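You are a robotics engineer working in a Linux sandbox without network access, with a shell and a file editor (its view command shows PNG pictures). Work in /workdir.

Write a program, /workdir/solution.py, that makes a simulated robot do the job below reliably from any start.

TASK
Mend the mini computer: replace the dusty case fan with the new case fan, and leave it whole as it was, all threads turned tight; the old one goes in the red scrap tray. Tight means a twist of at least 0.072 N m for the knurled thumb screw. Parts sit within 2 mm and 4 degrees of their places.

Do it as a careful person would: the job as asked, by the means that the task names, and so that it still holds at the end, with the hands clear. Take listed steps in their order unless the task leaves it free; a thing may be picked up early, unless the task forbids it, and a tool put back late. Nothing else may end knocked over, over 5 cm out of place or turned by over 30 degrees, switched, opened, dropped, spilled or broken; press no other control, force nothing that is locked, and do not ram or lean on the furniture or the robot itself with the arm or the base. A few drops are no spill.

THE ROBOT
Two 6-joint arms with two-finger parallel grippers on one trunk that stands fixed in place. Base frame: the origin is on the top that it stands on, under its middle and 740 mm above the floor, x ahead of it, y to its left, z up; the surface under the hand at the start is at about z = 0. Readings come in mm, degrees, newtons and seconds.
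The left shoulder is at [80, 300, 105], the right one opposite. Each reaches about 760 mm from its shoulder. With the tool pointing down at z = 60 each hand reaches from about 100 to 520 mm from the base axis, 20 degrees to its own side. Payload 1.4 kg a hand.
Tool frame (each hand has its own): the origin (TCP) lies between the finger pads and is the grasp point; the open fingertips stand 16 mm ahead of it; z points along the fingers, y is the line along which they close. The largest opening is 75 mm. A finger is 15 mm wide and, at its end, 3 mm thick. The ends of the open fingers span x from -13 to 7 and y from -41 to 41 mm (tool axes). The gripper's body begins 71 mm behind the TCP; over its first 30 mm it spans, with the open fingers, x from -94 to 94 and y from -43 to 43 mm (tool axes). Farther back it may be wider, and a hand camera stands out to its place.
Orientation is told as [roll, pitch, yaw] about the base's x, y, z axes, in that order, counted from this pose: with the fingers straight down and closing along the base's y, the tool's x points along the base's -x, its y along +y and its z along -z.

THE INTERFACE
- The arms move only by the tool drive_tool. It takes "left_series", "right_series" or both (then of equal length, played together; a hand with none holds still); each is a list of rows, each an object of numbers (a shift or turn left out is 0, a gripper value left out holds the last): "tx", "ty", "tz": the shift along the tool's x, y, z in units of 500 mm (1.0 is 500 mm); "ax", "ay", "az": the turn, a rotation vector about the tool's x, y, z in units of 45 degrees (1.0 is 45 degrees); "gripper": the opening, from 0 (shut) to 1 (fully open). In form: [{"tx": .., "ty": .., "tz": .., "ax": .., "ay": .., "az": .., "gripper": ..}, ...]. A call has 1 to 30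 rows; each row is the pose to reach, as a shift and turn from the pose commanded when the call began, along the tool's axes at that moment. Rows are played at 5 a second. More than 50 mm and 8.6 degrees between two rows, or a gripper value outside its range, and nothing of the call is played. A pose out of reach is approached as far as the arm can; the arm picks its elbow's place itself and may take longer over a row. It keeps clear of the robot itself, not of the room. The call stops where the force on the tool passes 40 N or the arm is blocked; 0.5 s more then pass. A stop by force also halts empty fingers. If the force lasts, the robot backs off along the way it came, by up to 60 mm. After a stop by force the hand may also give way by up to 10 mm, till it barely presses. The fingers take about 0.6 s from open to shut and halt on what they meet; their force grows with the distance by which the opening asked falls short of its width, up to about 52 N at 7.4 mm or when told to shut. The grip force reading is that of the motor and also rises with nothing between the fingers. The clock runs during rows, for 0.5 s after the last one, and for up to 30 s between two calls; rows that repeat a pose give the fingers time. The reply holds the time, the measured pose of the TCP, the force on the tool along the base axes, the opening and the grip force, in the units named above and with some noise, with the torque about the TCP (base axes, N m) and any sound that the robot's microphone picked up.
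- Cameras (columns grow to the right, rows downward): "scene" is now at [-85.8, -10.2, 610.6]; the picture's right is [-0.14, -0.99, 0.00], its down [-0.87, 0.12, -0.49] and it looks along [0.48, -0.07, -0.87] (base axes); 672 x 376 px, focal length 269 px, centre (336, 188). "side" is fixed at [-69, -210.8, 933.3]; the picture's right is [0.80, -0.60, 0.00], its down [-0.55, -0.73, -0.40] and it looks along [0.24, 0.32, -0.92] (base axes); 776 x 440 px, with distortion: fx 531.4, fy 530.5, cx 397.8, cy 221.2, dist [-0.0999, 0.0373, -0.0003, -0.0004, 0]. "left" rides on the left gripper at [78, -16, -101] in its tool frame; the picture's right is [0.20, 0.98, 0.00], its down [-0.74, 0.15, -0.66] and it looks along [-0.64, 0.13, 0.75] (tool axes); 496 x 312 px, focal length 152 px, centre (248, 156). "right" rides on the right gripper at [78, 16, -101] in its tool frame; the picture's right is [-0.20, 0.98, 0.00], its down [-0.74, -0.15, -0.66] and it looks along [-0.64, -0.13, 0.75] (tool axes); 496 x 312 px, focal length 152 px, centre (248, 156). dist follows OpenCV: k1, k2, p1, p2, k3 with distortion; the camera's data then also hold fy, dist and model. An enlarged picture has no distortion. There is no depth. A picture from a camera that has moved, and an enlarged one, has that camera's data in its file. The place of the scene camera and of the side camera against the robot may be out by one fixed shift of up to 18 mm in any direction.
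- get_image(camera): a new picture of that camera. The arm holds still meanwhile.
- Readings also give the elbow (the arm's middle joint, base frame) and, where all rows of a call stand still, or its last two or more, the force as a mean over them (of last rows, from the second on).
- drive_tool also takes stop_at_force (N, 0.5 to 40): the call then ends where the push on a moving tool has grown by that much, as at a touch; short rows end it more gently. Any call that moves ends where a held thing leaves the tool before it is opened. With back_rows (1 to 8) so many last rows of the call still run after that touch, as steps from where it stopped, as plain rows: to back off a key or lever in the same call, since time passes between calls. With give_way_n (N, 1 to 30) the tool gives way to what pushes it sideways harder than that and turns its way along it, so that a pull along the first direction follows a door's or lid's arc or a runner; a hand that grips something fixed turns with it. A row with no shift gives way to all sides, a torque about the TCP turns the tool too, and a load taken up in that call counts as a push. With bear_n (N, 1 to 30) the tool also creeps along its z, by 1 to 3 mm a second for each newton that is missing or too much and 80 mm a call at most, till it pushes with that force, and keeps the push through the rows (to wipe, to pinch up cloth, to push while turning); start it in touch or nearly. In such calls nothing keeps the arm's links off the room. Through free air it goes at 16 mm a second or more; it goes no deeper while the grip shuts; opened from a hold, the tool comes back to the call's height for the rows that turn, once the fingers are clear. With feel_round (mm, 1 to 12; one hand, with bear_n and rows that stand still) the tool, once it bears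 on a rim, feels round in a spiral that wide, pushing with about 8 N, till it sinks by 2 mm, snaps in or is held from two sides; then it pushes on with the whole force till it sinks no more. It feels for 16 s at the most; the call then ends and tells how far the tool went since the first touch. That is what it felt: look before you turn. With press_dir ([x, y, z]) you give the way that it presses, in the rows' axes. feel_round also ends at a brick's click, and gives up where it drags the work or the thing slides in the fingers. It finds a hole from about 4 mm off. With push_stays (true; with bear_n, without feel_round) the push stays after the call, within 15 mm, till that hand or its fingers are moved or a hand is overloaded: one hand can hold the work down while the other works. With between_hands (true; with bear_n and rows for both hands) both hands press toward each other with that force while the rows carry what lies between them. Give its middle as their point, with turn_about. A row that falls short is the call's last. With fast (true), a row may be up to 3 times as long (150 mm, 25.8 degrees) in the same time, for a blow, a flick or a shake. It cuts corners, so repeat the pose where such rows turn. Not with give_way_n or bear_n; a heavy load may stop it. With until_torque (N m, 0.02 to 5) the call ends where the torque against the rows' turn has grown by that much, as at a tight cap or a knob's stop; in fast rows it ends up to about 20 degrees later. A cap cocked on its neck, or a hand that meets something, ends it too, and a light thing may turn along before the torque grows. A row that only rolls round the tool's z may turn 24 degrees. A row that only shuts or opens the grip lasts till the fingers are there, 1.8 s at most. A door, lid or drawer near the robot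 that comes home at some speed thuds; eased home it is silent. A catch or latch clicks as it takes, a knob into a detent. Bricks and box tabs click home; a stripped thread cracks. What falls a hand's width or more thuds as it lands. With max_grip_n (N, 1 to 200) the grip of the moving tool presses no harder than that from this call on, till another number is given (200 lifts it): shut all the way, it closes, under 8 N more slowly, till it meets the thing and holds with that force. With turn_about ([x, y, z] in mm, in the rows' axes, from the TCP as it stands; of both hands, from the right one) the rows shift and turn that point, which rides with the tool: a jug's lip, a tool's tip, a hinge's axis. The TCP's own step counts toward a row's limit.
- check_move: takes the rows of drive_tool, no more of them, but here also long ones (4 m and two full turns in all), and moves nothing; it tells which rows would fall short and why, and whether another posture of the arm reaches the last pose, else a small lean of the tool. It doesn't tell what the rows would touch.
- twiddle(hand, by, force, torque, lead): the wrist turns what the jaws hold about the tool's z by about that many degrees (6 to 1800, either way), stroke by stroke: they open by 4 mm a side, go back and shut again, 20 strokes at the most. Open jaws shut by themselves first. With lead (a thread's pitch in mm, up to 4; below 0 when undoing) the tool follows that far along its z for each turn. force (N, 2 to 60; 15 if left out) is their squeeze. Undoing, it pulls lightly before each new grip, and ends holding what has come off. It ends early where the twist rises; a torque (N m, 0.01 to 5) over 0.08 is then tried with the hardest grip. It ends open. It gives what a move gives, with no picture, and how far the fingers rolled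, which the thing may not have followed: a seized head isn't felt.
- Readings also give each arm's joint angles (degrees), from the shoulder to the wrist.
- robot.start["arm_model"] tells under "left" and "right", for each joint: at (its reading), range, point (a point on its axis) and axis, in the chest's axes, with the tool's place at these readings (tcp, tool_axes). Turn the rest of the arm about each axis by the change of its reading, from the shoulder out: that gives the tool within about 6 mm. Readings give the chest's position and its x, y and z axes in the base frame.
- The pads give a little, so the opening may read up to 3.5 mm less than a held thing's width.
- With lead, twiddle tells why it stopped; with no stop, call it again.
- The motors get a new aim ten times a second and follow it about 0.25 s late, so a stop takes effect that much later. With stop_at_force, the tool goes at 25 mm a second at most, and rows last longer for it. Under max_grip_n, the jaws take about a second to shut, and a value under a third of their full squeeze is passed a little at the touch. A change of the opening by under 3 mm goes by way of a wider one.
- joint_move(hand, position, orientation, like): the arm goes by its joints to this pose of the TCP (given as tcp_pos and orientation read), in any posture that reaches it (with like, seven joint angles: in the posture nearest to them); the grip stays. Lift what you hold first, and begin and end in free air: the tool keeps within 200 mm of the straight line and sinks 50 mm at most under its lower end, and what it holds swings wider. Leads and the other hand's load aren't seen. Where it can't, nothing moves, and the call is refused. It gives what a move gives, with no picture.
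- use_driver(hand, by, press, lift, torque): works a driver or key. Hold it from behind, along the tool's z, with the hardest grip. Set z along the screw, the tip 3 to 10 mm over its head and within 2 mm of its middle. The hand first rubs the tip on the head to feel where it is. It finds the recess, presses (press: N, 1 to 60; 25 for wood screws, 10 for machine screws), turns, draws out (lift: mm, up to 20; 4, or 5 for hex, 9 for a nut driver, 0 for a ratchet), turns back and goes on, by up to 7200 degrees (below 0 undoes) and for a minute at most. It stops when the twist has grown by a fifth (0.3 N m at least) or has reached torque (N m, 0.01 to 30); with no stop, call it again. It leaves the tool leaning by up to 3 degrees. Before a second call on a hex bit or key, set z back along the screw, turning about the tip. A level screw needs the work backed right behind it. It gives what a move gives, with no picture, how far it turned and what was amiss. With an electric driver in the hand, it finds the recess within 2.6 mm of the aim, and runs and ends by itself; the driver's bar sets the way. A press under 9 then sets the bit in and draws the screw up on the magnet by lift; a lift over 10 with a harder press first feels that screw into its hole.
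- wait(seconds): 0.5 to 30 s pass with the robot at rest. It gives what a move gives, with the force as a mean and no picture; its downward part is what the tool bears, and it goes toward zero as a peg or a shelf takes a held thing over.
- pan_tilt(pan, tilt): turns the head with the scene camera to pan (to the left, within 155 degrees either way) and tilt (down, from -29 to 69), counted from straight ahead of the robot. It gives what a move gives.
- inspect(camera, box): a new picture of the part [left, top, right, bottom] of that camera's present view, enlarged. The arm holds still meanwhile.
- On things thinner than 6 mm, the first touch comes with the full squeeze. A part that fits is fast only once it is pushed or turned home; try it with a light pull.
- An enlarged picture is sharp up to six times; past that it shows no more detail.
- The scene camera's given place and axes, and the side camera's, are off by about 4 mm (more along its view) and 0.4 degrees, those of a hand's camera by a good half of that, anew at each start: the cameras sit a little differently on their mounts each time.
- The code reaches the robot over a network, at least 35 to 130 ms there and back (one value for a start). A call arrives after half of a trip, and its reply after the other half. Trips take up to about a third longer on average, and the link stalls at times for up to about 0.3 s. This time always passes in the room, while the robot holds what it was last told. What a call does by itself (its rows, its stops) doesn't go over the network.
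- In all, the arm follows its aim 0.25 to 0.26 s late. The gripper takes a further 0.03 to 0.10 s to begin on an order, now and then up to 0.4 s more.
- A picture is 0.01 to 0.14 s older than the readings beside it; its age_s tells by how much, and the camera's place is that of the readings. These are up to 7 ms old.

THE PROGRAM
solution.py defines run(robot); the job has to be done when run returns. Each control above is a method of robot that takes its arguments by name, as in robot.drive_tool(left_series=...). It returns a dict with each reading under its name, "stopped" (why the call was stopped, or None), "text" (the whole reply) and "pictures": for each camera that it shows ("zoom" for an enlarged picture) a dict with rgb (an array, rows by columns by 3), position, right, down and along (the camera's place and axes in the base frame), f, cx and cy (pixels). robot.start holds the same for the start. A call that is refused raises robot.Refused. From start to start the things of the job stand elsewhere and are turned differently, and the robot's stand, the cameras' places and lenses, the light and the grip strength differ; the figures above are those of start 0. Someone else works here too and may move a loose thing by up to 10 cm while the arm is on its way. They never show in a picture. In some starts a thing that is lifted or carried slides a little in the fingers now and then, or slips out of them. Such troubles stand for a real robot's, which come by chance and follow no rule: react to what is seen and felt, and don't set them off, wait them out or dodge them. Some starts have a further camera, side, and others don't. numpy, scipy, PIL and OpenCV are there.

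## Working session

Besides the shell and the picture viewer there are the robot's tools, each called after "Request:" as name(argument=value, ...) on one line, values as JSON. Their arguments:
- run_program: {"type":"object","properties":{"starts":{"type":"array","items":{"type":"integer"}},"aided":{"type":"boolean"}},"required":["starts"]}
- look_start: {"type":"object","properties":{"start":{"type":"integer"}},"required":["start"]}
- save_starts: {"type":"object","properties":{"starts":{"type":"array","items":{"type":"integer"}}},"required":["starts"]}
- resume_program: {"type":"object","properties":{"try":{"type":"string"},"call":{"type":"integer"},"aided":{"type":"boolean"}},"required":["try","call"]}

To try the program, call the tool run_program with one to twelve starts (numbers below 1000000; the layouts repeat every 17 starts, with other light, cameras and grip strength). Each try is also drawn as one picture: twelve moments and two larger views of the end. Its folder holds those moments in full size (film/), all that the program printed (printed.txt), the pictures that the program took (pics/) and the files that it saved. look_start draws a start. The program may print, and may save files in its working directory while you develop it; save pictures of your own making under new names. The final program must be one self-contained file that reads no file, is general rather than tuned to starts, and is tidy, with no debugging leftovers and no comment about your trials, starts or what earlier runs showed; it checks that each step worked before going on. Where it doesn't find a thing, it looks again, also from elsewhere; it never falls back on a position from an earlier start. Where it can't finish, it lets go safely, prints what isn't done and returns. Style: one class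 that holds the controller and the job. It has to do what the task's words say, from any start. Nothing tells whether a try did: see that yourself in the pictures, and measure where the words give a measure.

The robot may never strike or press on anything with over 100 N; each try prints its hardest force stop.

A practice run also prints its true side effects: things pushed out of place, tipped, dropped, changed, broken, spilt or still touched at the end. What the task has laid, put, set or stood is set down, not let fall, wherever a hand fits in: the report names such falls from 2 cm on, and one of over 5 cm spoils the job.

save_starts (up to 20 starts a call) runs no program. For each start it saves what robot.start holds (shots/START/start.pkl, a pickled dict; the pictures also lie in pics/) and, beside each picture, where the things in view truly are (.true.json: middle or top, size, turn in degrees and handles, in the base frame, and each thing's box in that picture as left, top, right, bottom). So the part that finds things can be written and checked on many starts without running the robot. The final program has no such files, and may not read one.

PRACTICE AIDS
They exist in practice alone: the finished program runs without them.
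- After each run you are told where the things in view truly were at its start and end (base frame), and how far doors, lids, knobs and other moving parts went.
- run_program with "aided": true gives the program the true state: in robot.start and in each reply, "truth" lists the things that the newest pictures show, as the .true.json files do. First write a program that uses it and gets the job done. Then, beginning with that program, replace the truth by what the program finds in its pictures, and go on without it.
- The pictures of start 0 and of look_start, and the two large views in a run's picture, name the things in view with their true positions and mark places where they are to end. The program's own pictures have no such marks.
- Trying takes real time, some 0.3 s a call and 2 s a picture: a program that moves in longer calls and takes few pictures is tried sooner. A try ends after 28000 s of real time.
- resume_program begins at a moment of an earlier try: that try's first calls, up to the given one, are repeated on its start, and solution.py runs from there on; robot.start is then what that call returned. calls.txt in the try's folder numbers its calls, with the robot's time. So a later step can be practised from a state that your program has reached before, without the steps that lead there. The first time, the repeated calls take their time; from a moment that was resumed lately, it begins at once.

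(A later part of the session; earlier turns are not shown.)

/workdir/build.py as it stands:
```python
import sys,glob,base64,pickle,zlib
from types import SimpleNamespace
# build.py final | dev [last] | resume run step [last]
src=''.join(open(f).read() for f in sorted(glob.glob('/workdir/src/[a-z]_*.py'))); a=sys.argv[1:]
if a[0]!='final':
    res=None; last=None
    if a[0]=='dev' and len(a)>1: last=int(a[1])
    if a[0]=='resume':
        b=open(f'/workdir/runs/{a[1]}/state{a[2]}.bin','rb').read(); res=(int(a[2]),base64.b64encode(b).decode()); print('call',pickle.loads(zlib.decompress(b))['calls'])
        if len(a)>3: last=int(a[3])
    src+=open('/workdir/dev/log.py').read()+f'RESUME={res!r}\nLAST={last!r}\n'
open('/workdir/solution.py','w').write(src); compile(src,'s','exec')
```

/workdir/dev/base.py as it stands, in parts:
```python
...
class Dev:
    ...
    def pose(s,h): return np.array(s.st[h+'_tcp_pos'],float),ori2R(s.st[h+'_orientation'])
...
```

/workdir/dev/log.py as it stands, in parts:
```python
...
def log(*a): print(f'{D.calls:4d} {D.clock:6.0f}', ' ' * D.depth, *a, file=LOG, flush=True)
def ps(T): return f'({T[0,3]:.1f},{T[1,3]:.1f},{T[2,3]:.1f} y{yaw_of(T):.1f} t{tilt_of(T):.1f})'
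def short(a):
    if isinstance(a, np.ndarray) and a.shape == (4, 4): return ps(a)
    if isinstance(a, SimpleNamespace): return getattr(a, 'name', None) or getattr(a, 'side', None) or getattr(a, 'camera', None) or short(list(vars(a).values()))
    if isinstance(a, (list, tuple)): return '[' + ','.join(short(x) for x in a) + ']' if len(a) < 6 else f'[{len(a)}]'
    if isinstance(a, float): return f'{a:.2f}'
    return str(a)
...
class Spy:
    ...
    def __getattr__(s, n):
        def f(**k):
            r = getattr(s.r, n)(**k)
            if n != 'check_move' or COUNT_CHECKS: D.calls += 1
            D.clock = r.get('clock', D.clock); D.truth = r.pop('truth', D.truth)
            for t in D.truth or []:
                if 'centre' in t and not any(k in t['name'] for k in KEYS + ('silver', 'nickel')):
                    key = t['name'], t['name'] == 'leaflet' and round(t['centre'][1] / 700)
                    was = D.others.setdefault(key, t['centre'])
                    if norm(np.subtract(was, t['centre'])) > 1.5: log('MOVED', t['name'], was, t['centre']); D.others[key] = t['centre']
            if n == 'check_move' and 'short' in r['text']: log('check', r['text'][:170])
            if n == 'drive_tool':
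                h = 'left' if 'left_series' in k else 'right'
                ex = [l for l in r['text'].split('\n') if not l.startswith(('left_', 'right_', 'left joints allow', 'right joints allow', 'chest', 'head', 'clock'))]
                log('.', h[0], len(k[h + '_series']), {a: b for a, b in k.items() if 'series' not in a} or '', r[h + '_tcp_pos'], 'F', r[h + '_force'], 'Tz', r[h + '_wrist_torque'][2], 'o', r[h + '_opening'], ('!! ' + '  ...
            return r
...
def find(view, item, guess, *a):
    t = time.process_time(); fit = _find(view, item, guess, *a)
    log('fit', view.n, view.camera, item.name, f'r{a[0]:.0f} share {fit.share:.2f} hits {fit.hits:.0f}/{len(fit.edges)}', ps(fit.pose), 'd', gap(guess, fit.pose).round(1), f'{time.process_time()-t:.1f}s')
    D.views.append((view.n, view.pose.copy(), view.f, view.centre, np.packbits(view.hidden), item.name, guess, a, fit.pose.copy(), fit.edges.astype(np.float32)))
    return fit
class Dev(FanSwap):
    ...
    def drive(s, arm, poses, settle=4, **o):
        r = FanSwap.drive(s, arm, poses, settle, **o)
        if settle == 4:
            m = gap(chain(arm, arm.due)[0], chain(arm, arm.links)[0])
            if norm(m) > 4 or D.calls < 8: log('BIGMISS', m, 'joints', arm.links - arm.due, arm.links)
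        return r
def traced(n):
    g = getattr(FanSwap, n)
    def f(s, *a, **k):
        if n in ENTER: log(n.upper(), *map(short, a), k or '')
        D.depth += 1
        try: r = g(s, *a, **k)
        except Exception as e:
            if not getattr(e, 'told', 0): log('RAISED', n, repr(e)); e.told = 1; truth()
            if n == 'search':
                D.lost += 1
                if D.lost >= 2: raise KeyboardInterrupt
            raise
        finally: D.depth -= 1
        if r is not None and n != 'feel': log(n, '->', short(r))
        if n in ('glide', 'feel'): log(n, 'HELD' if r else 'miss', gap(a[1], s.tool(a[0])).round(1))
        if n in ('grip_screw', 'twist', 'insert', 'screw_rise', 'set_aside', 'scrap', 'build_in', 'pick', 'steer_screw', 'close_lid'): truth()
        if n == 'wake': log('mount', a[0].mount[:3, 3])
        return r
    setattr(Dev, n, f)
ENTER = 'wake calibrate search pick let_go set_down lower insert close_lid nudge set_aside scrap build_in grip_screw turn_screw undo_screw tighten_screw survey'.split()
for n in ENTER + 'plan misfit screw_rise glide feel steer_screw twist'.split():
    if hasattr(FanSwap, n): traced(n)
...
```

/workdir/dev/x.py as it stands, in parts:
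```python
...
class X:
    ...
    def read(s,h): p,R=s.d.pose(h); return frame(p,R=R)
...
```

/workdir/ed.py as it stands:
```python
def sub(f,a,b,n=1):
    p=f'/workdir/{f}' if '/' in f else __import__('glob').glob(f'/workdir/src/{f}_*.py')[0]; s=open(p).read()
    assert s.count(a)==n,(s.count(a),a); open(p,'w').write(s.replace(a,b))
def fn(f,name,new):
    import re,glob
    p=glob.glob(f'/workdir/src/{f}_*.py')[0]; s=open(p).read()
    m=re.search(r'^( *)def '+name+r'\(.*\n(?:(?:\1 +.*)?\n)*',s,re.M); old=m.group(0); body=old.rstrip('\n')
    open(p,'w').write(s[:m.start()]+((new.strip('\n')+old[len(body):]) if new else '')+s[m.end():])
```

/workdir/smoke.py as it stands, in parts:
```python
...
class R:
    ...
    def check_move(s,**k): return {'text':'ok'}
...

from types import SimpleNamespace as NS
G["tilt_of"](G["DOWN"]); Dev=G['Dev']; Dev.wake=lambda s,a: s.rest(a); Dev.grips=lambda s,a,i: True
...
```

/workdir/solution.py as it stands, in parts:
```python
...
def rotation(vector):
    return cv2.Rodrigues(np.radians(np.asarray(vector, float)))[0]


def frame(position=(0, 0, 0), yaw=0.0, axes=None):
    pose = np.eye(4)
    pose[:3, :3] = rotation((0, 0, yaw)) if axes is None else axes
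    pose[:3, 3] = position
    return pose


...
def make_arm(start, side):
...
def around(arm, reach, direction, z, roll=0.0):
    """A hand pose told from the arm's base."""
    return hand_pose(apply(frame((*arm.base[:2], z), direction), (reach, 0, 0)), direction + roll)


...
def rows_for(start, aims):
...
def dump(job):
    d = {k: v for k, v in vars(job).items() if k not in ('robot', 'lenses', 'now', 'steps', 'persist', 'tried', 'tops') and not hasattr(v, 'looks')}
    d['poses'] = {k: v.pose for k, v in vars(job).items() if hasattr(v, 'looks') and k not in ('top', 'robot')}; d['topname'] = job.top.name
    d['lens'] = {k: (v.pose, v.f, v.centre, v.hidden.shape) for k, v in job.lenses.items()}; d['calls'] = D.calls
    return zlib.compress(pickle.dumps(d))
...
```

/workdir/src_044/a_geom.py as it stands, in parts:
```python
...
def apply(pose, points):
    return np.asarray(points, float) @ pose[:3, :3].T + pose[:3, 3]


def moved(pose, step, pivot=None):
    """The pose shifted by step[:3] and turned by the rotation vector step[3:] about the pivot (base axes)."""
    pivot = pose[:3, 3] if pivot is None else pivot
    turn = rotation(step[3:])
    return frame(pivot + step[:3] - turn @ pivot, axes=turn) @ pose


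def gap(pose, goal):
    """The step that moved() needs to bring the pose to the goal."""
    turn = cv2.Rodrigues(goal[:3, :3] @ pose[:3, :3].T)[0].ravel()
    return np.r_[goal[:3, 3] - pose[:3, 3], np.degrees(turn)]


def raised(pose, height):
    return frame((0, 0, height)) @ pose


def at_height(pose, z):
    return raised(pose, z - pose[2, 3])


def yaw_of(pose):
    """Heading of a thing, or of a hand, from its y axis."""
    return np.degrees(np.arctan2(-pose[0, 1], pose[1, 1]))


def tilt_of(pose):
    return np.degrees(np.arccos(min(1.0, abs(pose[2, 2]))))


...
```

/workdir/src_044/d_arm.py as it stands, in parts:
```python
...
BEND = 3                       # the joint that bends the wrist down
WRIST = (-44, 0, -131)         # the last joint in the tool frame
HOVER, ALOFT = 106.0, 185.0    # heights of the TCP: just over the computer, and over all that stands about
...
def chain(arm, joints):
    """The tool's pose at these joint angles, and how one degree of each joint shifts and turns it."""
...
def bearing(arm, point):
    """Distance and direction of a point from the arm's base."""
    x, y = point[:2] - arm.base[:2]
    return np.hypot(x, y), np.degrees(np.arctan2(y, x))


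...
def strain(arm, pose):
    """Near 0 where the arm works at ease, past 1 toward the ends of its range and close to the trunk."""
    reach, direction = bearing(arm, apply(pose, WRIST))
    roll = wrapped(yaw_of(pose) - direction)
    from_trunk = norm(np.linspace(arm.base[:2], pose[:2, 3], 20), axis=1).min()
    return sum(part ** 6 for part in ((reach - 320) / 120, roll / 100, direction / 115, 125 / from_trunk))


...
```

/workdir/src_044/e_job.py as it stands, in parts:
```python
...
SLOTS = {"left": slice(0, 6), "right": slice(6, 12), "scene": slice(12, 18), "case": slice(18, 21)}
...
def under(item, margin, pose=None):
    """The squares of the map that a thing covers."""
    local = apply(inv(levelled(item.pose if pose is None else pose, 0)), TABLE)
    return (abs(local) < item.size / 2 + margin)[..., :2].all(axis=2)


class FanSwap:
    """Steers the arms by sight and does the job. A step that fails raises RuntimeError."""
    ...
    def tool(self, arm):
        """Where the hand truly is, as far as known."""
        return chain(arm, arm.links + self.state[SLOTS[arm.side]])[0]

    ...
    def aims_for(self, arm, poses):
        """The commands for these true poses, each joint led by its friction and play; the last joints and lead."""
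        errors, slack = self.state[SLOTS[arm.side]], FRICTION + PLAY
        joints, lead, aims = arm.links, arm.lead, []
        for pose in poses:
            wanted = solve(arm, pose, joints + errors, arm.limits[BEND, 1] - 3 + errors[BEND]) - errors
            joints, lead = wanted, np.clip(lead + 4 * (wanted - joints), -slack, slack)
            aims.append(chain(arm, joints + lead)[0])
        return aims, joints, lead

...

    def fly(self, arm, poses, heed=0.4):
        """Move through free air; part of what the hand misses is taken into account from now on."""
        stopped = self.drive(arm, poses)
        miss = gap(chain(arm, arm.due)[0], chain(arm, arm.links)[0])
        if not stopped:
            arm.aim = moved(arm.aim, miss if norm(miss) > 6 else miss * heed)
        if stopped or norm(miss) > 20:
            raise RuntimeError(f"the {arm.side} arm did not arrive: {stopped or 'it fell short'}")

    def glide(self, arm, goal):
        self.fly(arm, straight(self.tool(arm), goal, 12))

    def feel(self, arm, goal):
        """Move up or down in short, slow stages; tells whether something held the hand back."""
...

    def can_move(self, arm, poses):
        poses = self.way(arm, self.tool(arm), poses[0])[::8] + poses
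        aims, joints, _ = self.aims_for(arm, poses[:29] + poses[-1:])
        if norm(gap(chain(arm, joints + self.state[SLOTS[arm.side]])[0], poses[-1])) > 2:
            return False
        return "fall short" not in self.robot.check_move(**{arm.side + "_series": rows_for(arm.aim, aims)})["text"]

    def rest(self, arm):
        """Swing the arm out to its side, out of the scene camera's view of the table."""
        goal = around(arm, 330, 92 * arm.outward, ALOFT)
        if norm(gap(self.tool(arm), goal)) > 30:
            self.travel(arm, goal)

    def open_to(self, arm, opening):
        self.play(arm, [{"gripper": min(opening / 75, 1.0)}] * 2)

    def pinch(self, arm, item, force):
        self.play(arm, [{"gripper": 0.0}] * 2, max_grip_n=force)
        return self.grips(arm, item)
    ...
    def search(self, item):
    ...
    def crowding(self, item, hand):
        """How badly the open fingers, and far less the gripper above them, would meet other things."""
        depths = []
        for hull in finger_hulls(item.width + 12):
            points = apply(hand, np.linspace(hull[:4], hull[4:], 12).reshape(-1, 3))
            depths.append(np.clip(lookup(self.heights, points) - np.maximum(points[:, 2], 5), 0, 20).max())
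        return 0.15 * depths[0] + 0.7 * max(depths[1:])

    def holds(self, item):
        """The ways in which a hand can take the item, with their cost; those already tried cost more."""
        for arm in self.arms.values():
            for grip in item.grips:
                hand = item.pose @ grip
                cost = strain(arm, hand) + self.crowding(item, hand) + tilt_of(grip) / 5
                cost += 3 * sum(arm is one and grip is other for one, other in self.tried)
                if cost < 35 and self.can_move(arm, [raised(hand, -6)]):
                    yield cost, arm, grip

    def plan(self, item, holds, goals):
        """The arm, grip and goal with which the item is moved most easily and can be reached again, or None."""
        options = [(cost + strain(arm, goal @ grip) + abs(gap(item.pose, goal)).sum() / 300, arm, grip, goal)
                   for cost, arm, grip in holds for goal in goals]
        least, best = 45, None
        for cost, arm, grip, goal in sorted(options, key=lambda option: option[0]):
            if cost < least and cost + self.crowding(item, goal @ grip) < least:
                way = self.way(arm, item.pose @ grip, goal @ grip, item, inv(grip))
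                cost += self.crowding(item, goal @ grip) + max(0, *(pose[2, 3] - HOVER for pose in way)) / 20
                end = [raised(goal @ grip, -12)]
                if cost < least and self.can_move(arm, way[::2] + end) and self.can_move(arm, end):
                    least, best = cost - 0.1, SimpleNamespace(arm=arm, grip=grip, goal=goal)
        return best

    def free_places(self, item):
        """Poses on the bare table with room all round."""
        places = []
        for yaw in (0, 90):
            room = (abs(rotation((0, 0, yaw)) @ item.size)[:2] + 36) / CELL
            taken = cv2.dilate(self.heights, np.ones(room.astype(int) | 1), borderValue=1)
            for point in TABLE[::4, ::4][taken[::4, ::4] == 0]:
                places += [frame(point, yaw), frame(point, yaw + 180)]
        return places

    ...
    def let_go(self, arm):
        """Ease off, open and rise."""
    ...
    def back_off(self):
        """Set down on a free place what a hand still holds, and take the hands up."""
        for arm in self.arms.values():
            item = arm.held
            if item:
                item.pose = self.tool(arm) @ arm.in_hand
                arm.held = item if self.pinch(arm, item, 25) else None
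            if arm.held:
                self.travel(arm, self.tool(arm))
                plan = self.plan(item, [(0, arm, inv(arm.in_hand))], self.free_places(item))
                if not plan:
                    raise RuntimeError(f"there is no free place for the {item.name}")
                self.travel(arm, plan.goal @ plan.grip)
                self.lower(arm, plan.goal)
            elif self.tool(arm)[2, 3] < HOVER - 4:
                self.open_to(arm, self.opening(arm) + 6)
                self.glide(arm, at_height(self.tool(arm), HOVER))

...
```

```bash
cd /workdir && V=1 W=250 ./L 044_start58/ 762 768; W=200 ./L 044_start58/ 980 1150 | grep -E "plan|PICK|RAISED|STEP"; python - <<'E'
import cv2,numpy as np
a=cv2.imread('shots/7/pics/000_scene.png'); import glob
print(glob.glob('shots/7/pics/*'))
b=cv2.imread('start0/pics/000_side.png')
a=cv2.resize(a,None,fx=1.5,fy=1.5); b=cv2.resize(b,(a.shape[1],int(b.shape[0]*a.shape[1]/b.shape[1])))
cv2.imwrite('pics/m.png',np.vstack([a,b]))
E
```

```text
 762 873 plan -> [left,(4.4,-0.0,18.7 y180.0 t20.0),(-24.0,120.0,0.0 y90.0 t0.0)]
 762 873 PICK left new fan (4.4,-0.0,18.7 y180.0 t20.0) 
 763 898 . l 2 [60.6,650.5,190.9] F [-0.8,1.8,0.5] Tz 0.03 o 61.2 
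 764 904 . l 30 [281.8,185.1,194.0] F [2.9,-1.6,2.2] Tz 0.05 o 61.2 
 765 910 . l 24 [9.5,124.8,118.4] F [-1.8,-1.4,2.5] Tz 0.07 o 61.2 
 766 910 fit 766 left new fan r12 share 0.90 hits 162/272 (25.0,132.9,1.4 y90.2 t0.7) d [4. -6.4 1.3 -0.7 -0. 0.2] 0.6s
 767 912 . l 10 [-5.0,119.3,59.5] F [0.7,-3.6,8.3] Tz -0.23 o 61.2 !! stops so far: 1,the hardest at 48 N stopped in row 8 (left hand): the force on the tool passed its limit at 48 N (the readings are from after the stop); the commanded pose is now t
 767 912 BIGMISS [-18.39 5.56 11.81 2.4 6.41 2.] joints [0.13 0.08 -2.84 3.52 -5.2 4.91] [106.23 -33.25 144.11 43.51 90.17 16.54]
 767 912 RAISED glide RuntimeError('the left arm did not arrive: stopped in row 8 (left hand): the force on the tool passed its limit at 48 N (the readings are from after the stop); the commanded pose is now the measured one')
 767 912 TRUTH new[37,141,5]y88; bridg[136,117,7]y-92; lid[324,335,11]y-92; screw[264,278,13]y81; compu[265,130,29]y-90; tray[240,-70,15]y-90
 768 914 . l 2 [-5.4,119.2,60.5] F [0.7,-7.7,10.1] Tz -0.29 o 67.2 !! stops so far: 1,the hardest at 48 N
 981 928 plan -> [left,(0.0,4.4,18.7 y90.0 t20.0),(24.0,136.0,0.0 y90.0 t0.0)]
 981 928 PICK left new fan (0.0,4.4,18.7 y90.0 t20.0) 
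1041 1016 plan -> [left,(0.0,0.0,19.5 y90.0 t0.0),(226.0,148.0,20.4 y-87.7 t0.2)]
1041 1016 PICK left new fan (0.0,0.0,19.5 y90.0 t0.0) 
1085 1083 STEP 7 fit the air duct
1106 1096 plan -> [left,(0.0,0.0,19.5 y-0.0 t0.0),(256.2,149.2,30.2 y2.3 t0.1)]
1106 1096 PICK left air duct (0.0,0.0,19.5 y-0.0 t0.0) 
1140 1143 STEP 8 fit the drive bridge
['shots/7/pics/000_scene.png', 'shots/7/pics/000_left.json', 'shots/7/pics/000_left.png', 'shots/7/pics/000_side.true.json', 'shots/7/pics/000_scene.json', 'shots/7/pics/000_scene.true.json', 'shots/7/pics/000_right.true.json', 'shots/7/pics/000_right.png', 'shots/7/pics/000_left.true.json', 'shots/7/pics/000_side.json', 'shots/7/pics/000_right.json', 'shots/7/pics/000_side.png']
```

View /workdir/pics/m.png

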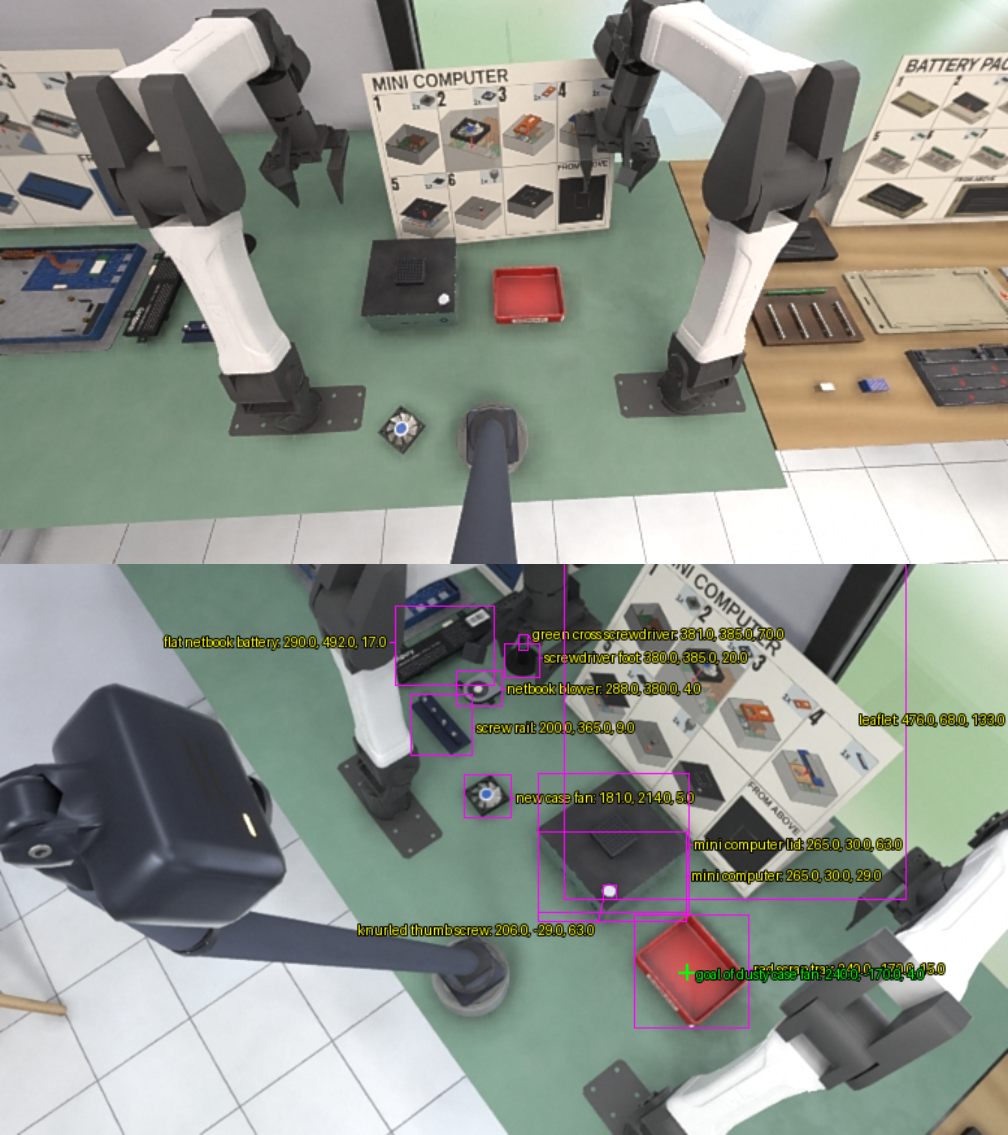

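```bash
cd /workdir && python build.py final && cat >> solution.py <<'E'

import pickle
def run(robot):
    arm = make_arm(robot.start, "left"); out = []
    def probe(tag, poses):
        t = robot.check_move(left_series=rows_for(arm.aim, poses))["text"]; out.append((tag, poses, t))
    for z in (20, 110):
        for roll in (-100, -50, 0, 50, 100):
            for r in (150, 180, 210, 240, 270, 300, 340, 400):
                probe(('arc', z, roll, r), [around(arm, r, d, z, roll) for d in np.arange(-55, -125, -2.4)])
            for lean in (0, -20, 20):
                probe(('own', z, roll, lean), [around(arm, r, -20, z, roll) @ frame(axes=rotation((0, lean, 0))) for r in np.arange(260, 50, -7)])
    pickle.dump(out, open('probe.bin', 'wb'))
    for k in (3, 8, 9, 10, 30, 31, 32): print(out[k][0], out[k][2][:500])
E
```

```text
(no output)
```

Request:
run_program(starts=[7], aided=true)

```text
start 7: the program ran to its end; ended at 16 s after 110 calls; force stops 0; side effects: none; picture: runs/045_start7/film.png
truly, at the start (base frame, mm): new case fan middle [24.0, 137.0, 5.0], turned 52.0 degrees; mini computer lid middle [265.0, 130.0, 63.0], turned -90.0 degrees; knurled thumb screw middle [206.0, 71.0, 63.0], turned -90.0 degrees; scrap top [240.0, -70.0, 4.0], turned -90.0 degrees; green cross screwdriver middle [381.0, 485.0, 70.0], turned -90.0 degrees; leaflet middle [471.0, -31.0, 133.0], turned -85.0 degrees; screwdriver foot middle [380.0, 485.0, 20.0], turned -90.0 degrees; mini computer middle [265.0, 130.0, 29.0], turned -90.0 degrees; netbook blower middle [288.0, 480.0, 4.0], turned -90.0 degrees; red scrap tray middle [240.0, -70.0, 15.0], turned -90.0 degrees; screw rail middle [200.0, 465.0, 9.0], turned -90.0 degrees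; flat netbook battery middle [290.0, 592.0, 17.0], turned 0.0 degrees; battery rest middle [290.0, 585.0, 6.0], turned 0.0 degrees; black pack lid middle [345.0, -560.0, 14.0], turned -90.0 degrees; nickel contact plate middle [167.0, -490.0, 15.0], turned -90.0 degrees; green guard board middle [222.0, -550.0, 15.0], turned -90.0 degrees
truly, at the end (base frame, mm): new case fan middle [24.0, 137.0, 5.0], turned 52.0 degrees; mini computer lid middle [265.0, 130.0, 63.0], turned -90.0 degrees; knurled thumb screw middle [206.0, 71.0, 63.0], turned -90.0 degrees; scrap top [240.0, -70.0, 4.0], turned -90.0 degrees; green cross screwdriver middle [381.0, 485.0, 70.0], turned -90.0 degrees; leaflet middle [471.0, -31.0, 133.0], turned -85.0 degrees; screwdriver foot middle [380.0, 485.0, 20.0], turned -90.0 degrees; mini computer middle [265.0, 130.0, 29.0], turned -90.0 degrees; netbook blower middle [288.0, 480.0, 4.0], turned -90.0 degrees; red scrap tray middle [240.0, -70.0, 15.0], turned -90.0 degrees; screw rail middle [200.0, 465.0, 9.0], turned -90.0 degrees; flat netbook battery middle [290.0, 592.0, 17.0], turned 0.0 degrees; battery rest middle [290.0, 585.0, 6.0], turned 0.0 degrees; black pack lid middle [345.0, -560.0, 14.0], turned -90.0 degrees; nickel contact plate middle [167.0, -490.0, 15.0], turned -90.0 degrees; green guard board middle [222.0, -550.0, 15.0], turned -90.0 degrees
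('arc', 20, -100, 240) left hand would fall short: row 10, 11, 12, 13, 14, 15, 16, 17, 18, 19, 20, 21, 22, 23, 24, 25, 26, 27, 28, 29, 30 (row 10: the arm would meet the robot's body; short by 7.0 mm and 2.0 degrees; another posture of the arm reaches the last pose)
('own', 20, -100, 0) left hand would fall short: row 20, 21, 22, 23, 24, 25, 26, 27, 28, 29, 30 (row 20: the arm would meet the robot's body; short by 5.0 mm and 0.0 degrees; no clear posture reaches the last pose from here)
('own', 20, -100, -20) left hand would fall short: row 20, 21, 22, 23, 24, 25, 26, 27, 28, 29, 30 (row 20: the arm would meet the robot's body; short by 7.0 mm and 0.0 degrees; no clear posture reaches the last pose from here)
('own', 20, -100, 20) left hand would fall short: row 18, 19, 20, 21, 22, 23, 24, 25, 26, 27, 28, 29, 30 (row 18: the arm would meet the robot's body; short by 5.0 mm and 0.0 degrees; no clear posture reaches the last pose from here)
('own', 20, 0, 0) left hand would fall short: row 16, 17, 18, 19, 20, 21, 22, 23, 24, 25, 26, 27, 28, 29, 30 (row 16: the arm would meet the robot's body; short by 9.0 mm and 0.0 degrees; no clear posture reaches the last pose from here)
('own', 20, 0, -20) left hand would fall short: row 10, 11, 12, 13, 14, 15, 16, 17, 18, 19, 20, 21, 22, 23, 24, 25, 26, 27, 28, 29, 30 (row 10: the arm would meet the robot's body; short by 4.0 mm and 0.0 degrees; no clear posture reaches the last pose from here)
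('own', 20, 0, 20) left hand would fall short: row 21, 22, 23, 24, 25, 26, 27, 28, 29, 30 (row 21: the arm would meet the robot's body; short by 3.0 mm and 0.0 degrees; no clear posture reaches the last pose from here)
```

```bash
cd /workdir && python build.py final && cat > t27.py <<'E'
from mp2 import *
import re
out=pickle.load(open('runs/045_start7/probe.bin','rb'))
s=pickle.load(open('shots/7/start.pkl','rb')); arm=make_arm(s,'left')
P=[]
for tag,poses,t in out:
    m=re.search(r'\(row (\d+): ([^;]*); short by ([\d.]+)',t)
    P.append((tag,poses,int(m[1])-1 if m else None,m and m[2],m and float(m[3])))
if __name__=='__main__':
  for kind in ('arc','own'):
    for z in (20,110):
      for roll in (-100,-50,0,50,100):
        print(kind,z,f'{roll:4d}',' | '.join(f"{t[3]}:"+('-' if k is None else (f"{p[k][0,3]:.0f},{p[k][1,3]:.0f} d{norm(p[k][:2,3]):.0f}" if kind=='arc' else f"r{bearing(arm,p[k][:3,3])[0]:.0f}")+('' if 'body' in w else w[:7])) for t,p,k,w,sh in P if t[:3]==(kind,z,roll)))
E
python t27.py
```

```text
arc 20 -100 150:146,177 d230 | 180:- | 210:100,94 d137 | 240:116,67 d133 | 270:112,35 d117 | 300:117,6 d117 | 340:125,-34 d129 | 400:87,-99 d132
arc 20  -50 150:136,170 d218 | 180:57,120 d133 | 210:83,91 d123 | 240:116,67 d133 | 270:134,40 d140 | 300:117,6 d117 | 340:97,-38 d104 | 400:20,-98 d100
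arc 20    0 150:146,177 d230 | 180:72,120 d140 | 210:83,91 d123 | 240:86,61 d106 | 270:89,32 d95 | 300:92,2 d93 | 340:83,-39 d91 | 400:20,-98 d100
arc 20   50 150:51,150 d159 | 180:20,125 d126 | 210:48,90 d102 | 240:76,61 d97 | 270:78,31 d84 | 300:67,0 d67 | 340:97,-38 d104 | 400:-46,-86 d97
arc 20  100 150:141,174 d224 | 180:- | 210:30,92 d97 | 240:86,61 d106 | 270:89,32 d95 | 300:67,0 d67 | 340:54,-40 d67 | 400:20,-98 d100
arc 110 -100 150:- | 180:- | 210:- | 240:86,61 d106 | 270:89,32 d95 | 300:80,1 d80 | 340:68,-40 d79 | 400:36,-99 d106
arc 110  -50 150:- | 180:34,122 d127 | 210:39,91 d99 | 240:66,60 d89 | 270:100,33 d106 | 300:80,1 d80 | 340:54,-40 d67 | 400:-46,-86 d97
arc 110    0 150:- | 180:12,126 d127 | 210:56,90 d106 | 240:56,60 d82 | 270:55,30 d63 | 300:55,0 d55 | 340:-30,-28 d41 | 400:-13,-93 d94
arc 110   50 150:- | 180:-23,140 d142 | 210:4,98 d98 | 240:26,62 d68 | 270:44,30 d54 | 300:42,1 d42 | 340:54,-40 d67 | 400:-109,-63 d126
arc 110  100 150:- | 180:- | 210:- | 240:56,60 d82 | 270:67,30 d73 | 300:42,1 d42 | 340:26,-38 d46 | 400:-78,-75 d108
own 20 -100 0:r127 | -20:r127 | 20:r141
own 20  -50 0:r113 | -20:r120 | 20:r113
own 20    0 0:r155 | -20:r197 | 20:r120
own 20   50 0:r99 | -20:r120 | 20:r64
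own 20  100 0:r127 | -20:r127 | 20:r120
own 110 -100 0:r106 | -20:r113joint 4 | 20:r106
own 110  -50 0:r99 | -20:r99 | 20:r99
own 110    0 0:r92 | -20:r141 | 20:r260joint 4
own 110   50 0:r99 | -20:r92 | 20:r99
own 110  100 0:r106 | -20:r113joint 4 | 20:r106
```

```bash
cd /workdir && cat > t28.py <<'E'
from t27 import *
from scipy.optimize import least_squares
B=[(t,p[k],p[k-1],sh) for t,p,k,w,sh in P if k and 'body' in w]
FREE=[q for t,p,k,w,sh in P for q in (p if k is None else p[:k])]
def room(pose,c):
    cam,wr,tcp=apply(pose,[(78,-16*arm.outward,-101),WRIST,(0,0,-85)])
    fore=np.linspace(arm.base,wr,20); fore[:,2]=wr[2]+150
    pil=lambda p:np.hypot(p[...,0]+c[0]*p[...,2]-c[1],p[...,1])
    own=lambda p:norm((p-arm.base)*(1,1,c[8]))
    return np.array([pil(cam)-c[2],pil(wr)-c[3],pil(tcp)-c[4],pil(fore).min()-c[5],own(cam)-c[6],own(wr)-c[7]])
def res(c):
    return np.r_[[(room(a,c).min()+room(b,c).min())/2 for t,a,b,sh in B],[min(0,room(q,c).min())*.5 for q in FREE[::3]]]
r=least_squares(res,[.3,0,75,85,90,90,77,130,.5],loss='soft_l1',f_scale=4); print(r.x)
for (t,a,b,sh),e in zip(B,r.fun): print(t[0][0],*t[1:],f'{e:.0f}/{room(a,r.x).argmin()}',end=' | ')
print('\nrms',r.fun[:len(B)].std())
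E
python t28.py
```

```text
[  0.47  75.39  20.68  97.77  60.1   67.14  89.51 141.9    0.51]
a 20 -100 210 11/1 | a 20 -100 240 -1/1 | a 20 -100 270 -21/1 | a 20 -100 300 -23/1 | a 20 -100 340 -8/1 | a 20 -100 400 8/1 | o 20 -100 0 -4/5 | o 20 -100 -20 -2/5 | o 20 -100 20 16/5 | a 20 -50 150 15/4 | a 20 -50 180 -3/1 | a 20 -50 210 -18/1 | a 20 -50 240 -2/1 | a 20 -50 270 13/1 | a 20 -50 300 -2/1 | a 20 -50 340 0/1 | a 20 -50 400 9/3 | o 20 -50 0 -11/4 | o 20 -50 -20 -11/5 | o 20 -50 20 1/4 | a 20 0 180 10/1 | a 20 0 210 3/1 | a 20 0 240 -4/1 | a 20 0 270 -1/1 | a 20 0 300 10/1 | a 20 0 340 14/2 | a 20 0 400 0/0 | o 20 0 0 -2/4 | o 20 0 -20 5/4 | o 20 0 20 5/4 | a 20 50 150 45/5 | a 20 50 180 3/1 | a 20 50 210 2/1 | a 20 50 240 20/1 | a 20 50 270 5/2 | a 20 50 300 -13/2 | a 20 50 340 -6/0 | a 20 50 400 6/3 | o 20 50 0 0/5 | o 20 50 -20 -11/5 | o 20 50 20 -11/4 | a 20 100 150 13/5 | a 20 100 210 22/1 | a 20 100 240 4/0 | a 20 100 270 -11/0 | a 20 100 300 -13/2 | a 20 100 340 -7/2 | a 20 100 400 18/1 | o 20 100 0 -4/5 | o 20 100 -20 -2/5 | o 20 100 20 -0/5 | a 110 -100 240 8/1 | a 110 -100 270 -3/1 | a 110 -100 300 -18/1 | a 110 -100 340 -21/1 | a 110 -100 400 1/1 | o 110 -100 0 1/5 | o 110 -100 20 7/5 | a 110 -50 180 7/1 | a 110 -50 210 -19/1 | a 110 -50 240 -16/1 | a 110 -50 270 17/1 | a 110 -50 300 -1/1 | a 110 -50 340 -3/1 | a 110 -50 400 -5/3 | o 110 -50 0 9/4 | o 110 -50 -20 -5/5 | o 110 -50 20 20/4 | a 110 0 180 -5/1 | a 110 0 210 11/1 | a 110 0 240 2/1 | a 110 0 270 2/1 | a 110 0 300 10/1 | a 110 0 340 -29/2 | a 110 0 400 1/0 | o 110 0 0 -11/4 | o 110 0 -20 -19/4 | a 110 50 180 7/1 | a 110 50 210 -4/1 | a 110 50 240 5/1 | a 110 50 270 12/2 | a 110 50 300 4/2 | a 110 50 340 -6/0 | a 110 50 400 -8/3 | o 110 50 0 21/5 | o 110 50 -20 -10/5 | o 110 50 20 41/4 | a 110 100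 240 12/0 | a 110 100 270 2/0 | a 110 100 300 3/2 | a 110 100 340 2/2 | a 110 100 400 -12/1 | o 110 100 0 1/5 | o 110 100 20 7/5 | 
rms 12.22496763641463
```

```bash
cd /workdir && python - <<'E'
from ed import *
sub('d', "125 / from_trunk", "145 / from_trunk")
sub('e', "arm.limits[BEND, 1] - 3 + errors[BEND]", "arm.limits[BEND, 1] - 4.5 + errors[BEND]")
fn('e','fly','''    def fly(self, arm, poses, heed=0.4):
        """Move through free air, and back if the way is barred. Part of what the hand misses is heeded from now on."""
        way = [self.tool(arm)] + poses
        stopped = self.drive(arm, poses)
        if stopped:
            reached = np.argmin([norm(gap(self.tool(arm), pose)) for pose in poses])
            self.drive(arm, way[reached::-1])
            raise RuntimeError(f"the {arm.side} arm's way is barred: {stopped}")
        miss = gap(chain(arm, arm.due)[0], chain(arm, arm.links)[0])
        arm.aim = moved(arm.aim, miss if norm(miss) > 6 else miss * heed)
        if norm(miss) > 20:
            raise RuntimeError(f"the {arm.side} arm fell short")
''')
fn('e','can_move','''    def can_move(self, arm, poses):
        """Ask the robot about the commands for these poses, and about the last pose itself, where the hand will be."""
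        aims, joints, _ = self.aims_for(arm, poses[::-1 - len(poses) // 29][::-1])
        if norm(gap(chain(arm, joints + self.state[SLOTS[arm.side]])[0], poses[-1])) > 2:
            return False
        rows = rows_for(arm.aim, aims + poses[-1:])
        return "fall short" not in self.robot.check_move(**{arm.side + "_series": rows})["text"]

    def tightness(self, arm, poses):
        """The cost of getting to these poses and through them: none with room to spare round the robot's own body."""
        poses = self.way(arm, self.tool(arm), poses[0])[::-2][::-1] + poses
        cost = np.inf
        for spare, lower in ((2, 9), (9, 3), (18, 0)):
            if not all(self.can_move(arm, [frame((-spare, y, 0)) @ pose for pose in poses]) for y in (-spare, spare)):
                break
            cost = lower
        return cost
''')
fn('e','holds','''    def holds(self, item):
        """The better ways in which a hand can take the item, with their cost; those already tried cost more."""
        options = [(strain(arm, item.pose @ grip) + self.crowding(item, item.pose @ grip) + tilt_of(grip) / 3
                    + 3 * sum(arm is one and grip is other for one, other in self.tried), arm, grip)
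                   for arm in self.arms.values() for grip in item.grips]
        most = 45
        for cost, arm, grip in sorted(options, key=lambda option: option[0]):
            if cost < most:
                cost += self.tightness(arm, [raised(item.pose @ grip, -3)])
            if cost < most:
                most = min(most, cost + 12)
                yield cost, arm, grip
''')
fn('e','plan','''    def plan(self, item, holds, goals):
        """The arm, grip and goal with which the item is moved most easily and can be reached again, or None."""
        options = [(cost + strain(arm, goal @ grip) + abs(gap(item.pose, goal)).sum() / 300, arm, grip, goal)
                   for cost, arm, grip in holds for goal in goals]
        least, best = 60, None
        for cost, arm, grip, goal in sorted(options, key=lambda option: option[0]):
            if cost < least:
                cost += self.crowding(item, goal @ grip)
            if cost < least:
                way, end = self.way(arm, item.pose @ grip, goal @ grip, item, inv(grip)), [raised(goal @ grip, -6)]
                cost += max(0, *(pose[2, 3] - HOVER for pose in way)) / 20
                for poses in (end, way + end):
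                    cost += self.tightness(arm, poses) if cost < least else 0
            if cost < least:
                least, best = cost - 0.1, SimpleNamespace(arm=arm, grip=grip, goal=goal)
        return best
''')
sub('e','''        """Poses on the bare table with room all round."""
        places = []
''','''        """Poses on the bare table with room all round, and more of it toward the new fan."""
        places, used = [], self.heights + under(self.new_fan, 25) * (item is not self.new_fan)
''')
sub('e',"taken = cv2.dilate(self.heights, ","taken = cv2.dilate(used, ")
sub('e','''            if arm.held:
                self.feel(arm, at_height(self.tool(arm), 10))
                self.let_go(arm)
''','''            if arm.held:
                with suppress(RuntimeError, self.robot.Refused):
                    self.feel(arm, at_height(self.tool(arm), 10))
                    self.let_go(arm)
''')
sub('a',"from types import SimpleNamespace","from contextlib import suppress\nfrom types import SimpleNamespace")
E
cat smoke.py | head -40; cat ed.py
```

```text
import pickle,runpy,os,numpy as np,cv2
os.makedirs('/tmp/smoke',exist_ok=True); os.chdir('/tmp/smoke')
G={}; exec(compile(open('/workdir/solution.py').read(),'/workdir/solution.py','exec'),G); from scipy.spatial.transform import Rotation as Rot
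class R:
    class Refused(Exception): pass
    def __init__(s): s.start=pickle.load(open('/workdir/shots/'+__import__('sys').argv[1]+'/start.pkl','rb')); s.st=dict(s.start); s.arms={h:G['make_arm'](s.start,h) for h in('left','right')}
    def drive_tool(s,**k):
        h='left' if 'left_series' in k else 'right'; a=s.arms[h]; base=a.aim; assert len(k[h+'_series'])<=30
        for w in k[h+'_series']:
            T=base@G['frame']([500*w.get(x,0) for x in('tx','ty','tz')],axes=G['rotation']([45*w.get(x,0) for x in('ax','ay','az')])); g=G['gap'](a.aim,T)
            assert np.linalg.norm(g[:3])<50 and np.linalg.norm(g[3:])<8.6,g
            a.aim=T; a.links=G['solve'](a,T,a.links)
        s.st[h+'_tcp_pos']=T[:3,3].round(1).tolist(); s.st[h+'_orientation']=Rot.from_matrix((T@G['DOWN'])[:3,:3]).as_euler('xyz',degrees=True).tolist(); s.st[h+'_joint angles']=np.insert(a.links,2,0).tolist(); return dict(s.st)
    def check_move(s,**k): return {'text':'ok'}
    def inspect(s,camera,box):
        p=dict(s.start['pictures'][camera]); H,W=p['rgb'].shape[:2]; k=W/(box[2]-box[0])
        p.update(rgb=cv2.warpAffine(p['rgb'],np.array([[k,0,-k*box[0]+(k-1)/2],[0,k,-k*box[1]+(k-1)/2]]),(W,H)),f=p['f']*k,cx=(p['cx']-box[0])*k,cy=(p['cy']-box[1])*k); return {'pictures':{'zoom':p}}

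from types import SimpleNamespace as NS
G["tilt_of"](G["DOWN"]); Dev=G['Dev']; Dev.wake=lambda s,a: s.rest(a); Dev.grips=lambda s,a,i: True
G['find']=lambda v,it,g,*a: NS(pose=g,share=1,hits=100,doubt=np.eye(6)*.01)
import json,glob,sys
T={t['name']:t for f in glob.glob(f'/workdir/shots/{sys.argv[1]}/**/*.true.json',recursive=True) for t in (lambda j: j if isinstance(j,list) else j['things'])(json.load(open(f)))}
def search(s,it):
    t=T[{'lid':'mini computer','scrap tray':'red scrap tray','new fan':'new case fan'}[it.name]]; it.pose=G['frame']((*t['centre'][:2],52*(it.name=='lid')),t['yaw']+90)
Dev.search=search; Dev.seated=lambda s,i,h=0: max(s.misfit(i))<6
rises=iter([0,5,5,5,0,0]); sr=Dev.screw_rise; Dev.screw_rise=lambda s:next(rises); G['TIGHT']=-1
import signal; signal.alarm(200); G["run"](R())
def sub(f,a,b,n=1):
    p=f'/workdir/{f}' if '/' in f else __import__('glob').glob(f'/workdir/src/{f}_*.py')[0]; s=open(p).read()
    assert s.count(a)==n,(s.count(a),a); open(p,'w').write(s.replace(a,b))
def fn(f,name,new):
    import re,glob
    p=glob.glob(f'/workdir/src/{f}_*.py')[0]; s=open(p).read()
    m=re.search(r'^( *)def '+name+r'\(.*\n(?:(?:\1 +.*)?\n)*',s,re.M); old=m.group(0); body=old.rstrip('\n')
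    open(p,'w').write(s[:m.start()]+((new.strip('\n')+old[len(body):]) if new else '')+s[m.end():])
```

```bash
cd /workdir && python - <<'E'
from ed import *
fn('e','tightness','''    def tightness(self, arm, poses):
        """The cost of getting to these poses and through them: none if the arm has room to spare on all sides."""
        poses = self.way(arm, self.tool(arm), poses[0])[::-2][::-1] + poses
        for spare, cost in ((18, 0), (9, 3), (2, 9)):
            shifts = (-spare, spare, 0), (-spare, -spare, 0), (spare, 0, 0)
            if all(self.can_move(arm, [frame(shift) @ pose for pose in poses]) for shift in shifts):
                return cost
        return np.inf
''')
s=open('dev/log.py').read()
s=s.replace("def traced(n):","""    def holds(s, item):
        h = list(FanSwap.holds(s, item)); log('HOLDS', *[f'{a.side[0]} y{yaw_of(g):.0f} t{tilt_of(g):.0f}:{c:.1f};' for c, a, g in h]); return h
    def plan(s, item, holds, goals):
        p = FanSwap.plan(s, item, holds, goals)
        if p: log('plan ->', short(p), 'from', ps(item.pose), 'strain %.1f %.1f' % (strain(p.arm, item.pose @ p.grip), strain(p.arm, p.goal @ p.grip)))
        else: log('plan -> None')
        return p
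def traced(n):""",1).replace("'plan misfit","'misfit").replace("if n == 'check_move' and 'short' in r['text']: log('check', r['text'][:170])","if n == 'check_move' and 'short' in r['text']: log('.', 'check', r['text'][r['text'].find('('):][:90], len(list(k.values())[0]))")
open('dev/log.py','w').write(s)
E
python build.py dev 7 && time python smoke.py 14 2>&1 | tail -3; grep -E "HOLDS|plan" /tmp/smoke/log.txt
```

```text
Trouble: no hand can take the lid to its place.
Trouble: no hand can take the lid to its place.
Not done: take off the lid; take out the drive bridge; take out the air duct; put the dusty fan in the scrap tray; fit the new fan.
 346      0   HOLDS r y90 t0:0.2; r y-0 t0:0.2; l y-0 t0:0.3; r y-0 t20:6.8; r y90 t20:6.8; r y-0 t20:6.9; l y-0 t20:7.0; l y-0 t20:7.0; r y90 t35:11.8; l y90 t0:12.0; r y-0 t35:12.0; l y-0 t35:12.1;
 346      0   plan -> None
 385      0   HOLDS r y90 t0:0.2; r y-0 t0:0.2; l y-0 t0:0.3; r y-0 t20:6.8; r y90 t20:6.8; r y-0 t20:6.9; l y-0 t20:7.0; l y-0 t20:7.0; r y90 t35:11.8; l y90 t0:12.0; r y-0 t35:12.0; l y-0 t35:12.1;
 385      0   plan -> None
 424      0   HOLDS r y90 t0:0.2; r y-0 t0:0.2; l y-0 t0:0.3; r y-0 t20:6.8; r y90 t20:6.8; r y-0 t20:6.9; l y-0 t20:7.0; l y-0 t20:7.0; r y90 t35:11.8; l y90 t0:12.0; r y-0 t35:12.0; l y-0 t35:12.1;
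 424      0   plan -> None
 463      0   HOLDS r y90 t0:0.2; r y-0 t0:0.2; l y-0 t0:0.3; r y-0 t20:6.8; r y90 t20:6.8; r y-0 t20:6.9; l y-0 t20:7.0; l y-0 t20:7.0; r y90 t35:11.8; l y90 t0:12.0; r y-0 t35:12.0; l y-0 t35:12.1;
 463      0   plan -> None
 502      0   HOLDS r y90 t0:0.2; r y-0 t0:0.2; l y-0 t0:0.3; r y-0 t20:6.8; r y90 t20:6.8; r y-0 t20:6.9; l y-0 t20:7.0; l y-0 t20:7.0; r y90 t35:11.8; l y90 t0:12.0; r y-0 t35:12.0; l y-0 t35:12.1;
 502      0   plan -> None
 541      0   HOLDS r y90 t0:0.2; r y-0 t0:0.2; l y-0 t0:0.3; r y-0 t20:6.8; r y90 t20:6.8; r y-0 t20:6.9; l y-0 t20:7.0; l y-0 t20:7.0; r y90 t35:11.8; l y90 t0:12.0; r y-0 t35:12.0; l y-0 t35:12.1;
 541      0   plan -> None
 580      0   HOLDS r y90 t0:0.2; r y-0 t0:0.2; l y-0 t0:0.3; r y-0 t20:6.8; r y90 t20:6.8; r y-0 t20:6.9; l y-0 t20:7.0; l y-0 t20:7.0; r y90 t35:11.8; l y90 t0:12.0; r y-0 t35:12.0; l y-0 t35:12.1;
 580      0   plan -> None
 619      0   HOLDS r y90 t0:0.2; r y-0 t0:0.2; l y-0 t0:0.3; r y-0 t20:6.8; r y90 t20:6.8; r y-0 t20:6.9; l y-0 t20:7.0; l y-0 t20:7.0; r y90 t35:11.8; l y90 t0:12.0; r y-0 t35:12.0; l y-0 t35:12.1;
 619      0   plan -> None
real	0m17.502s
user	0m17.438s
sys	0m0.220s
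```

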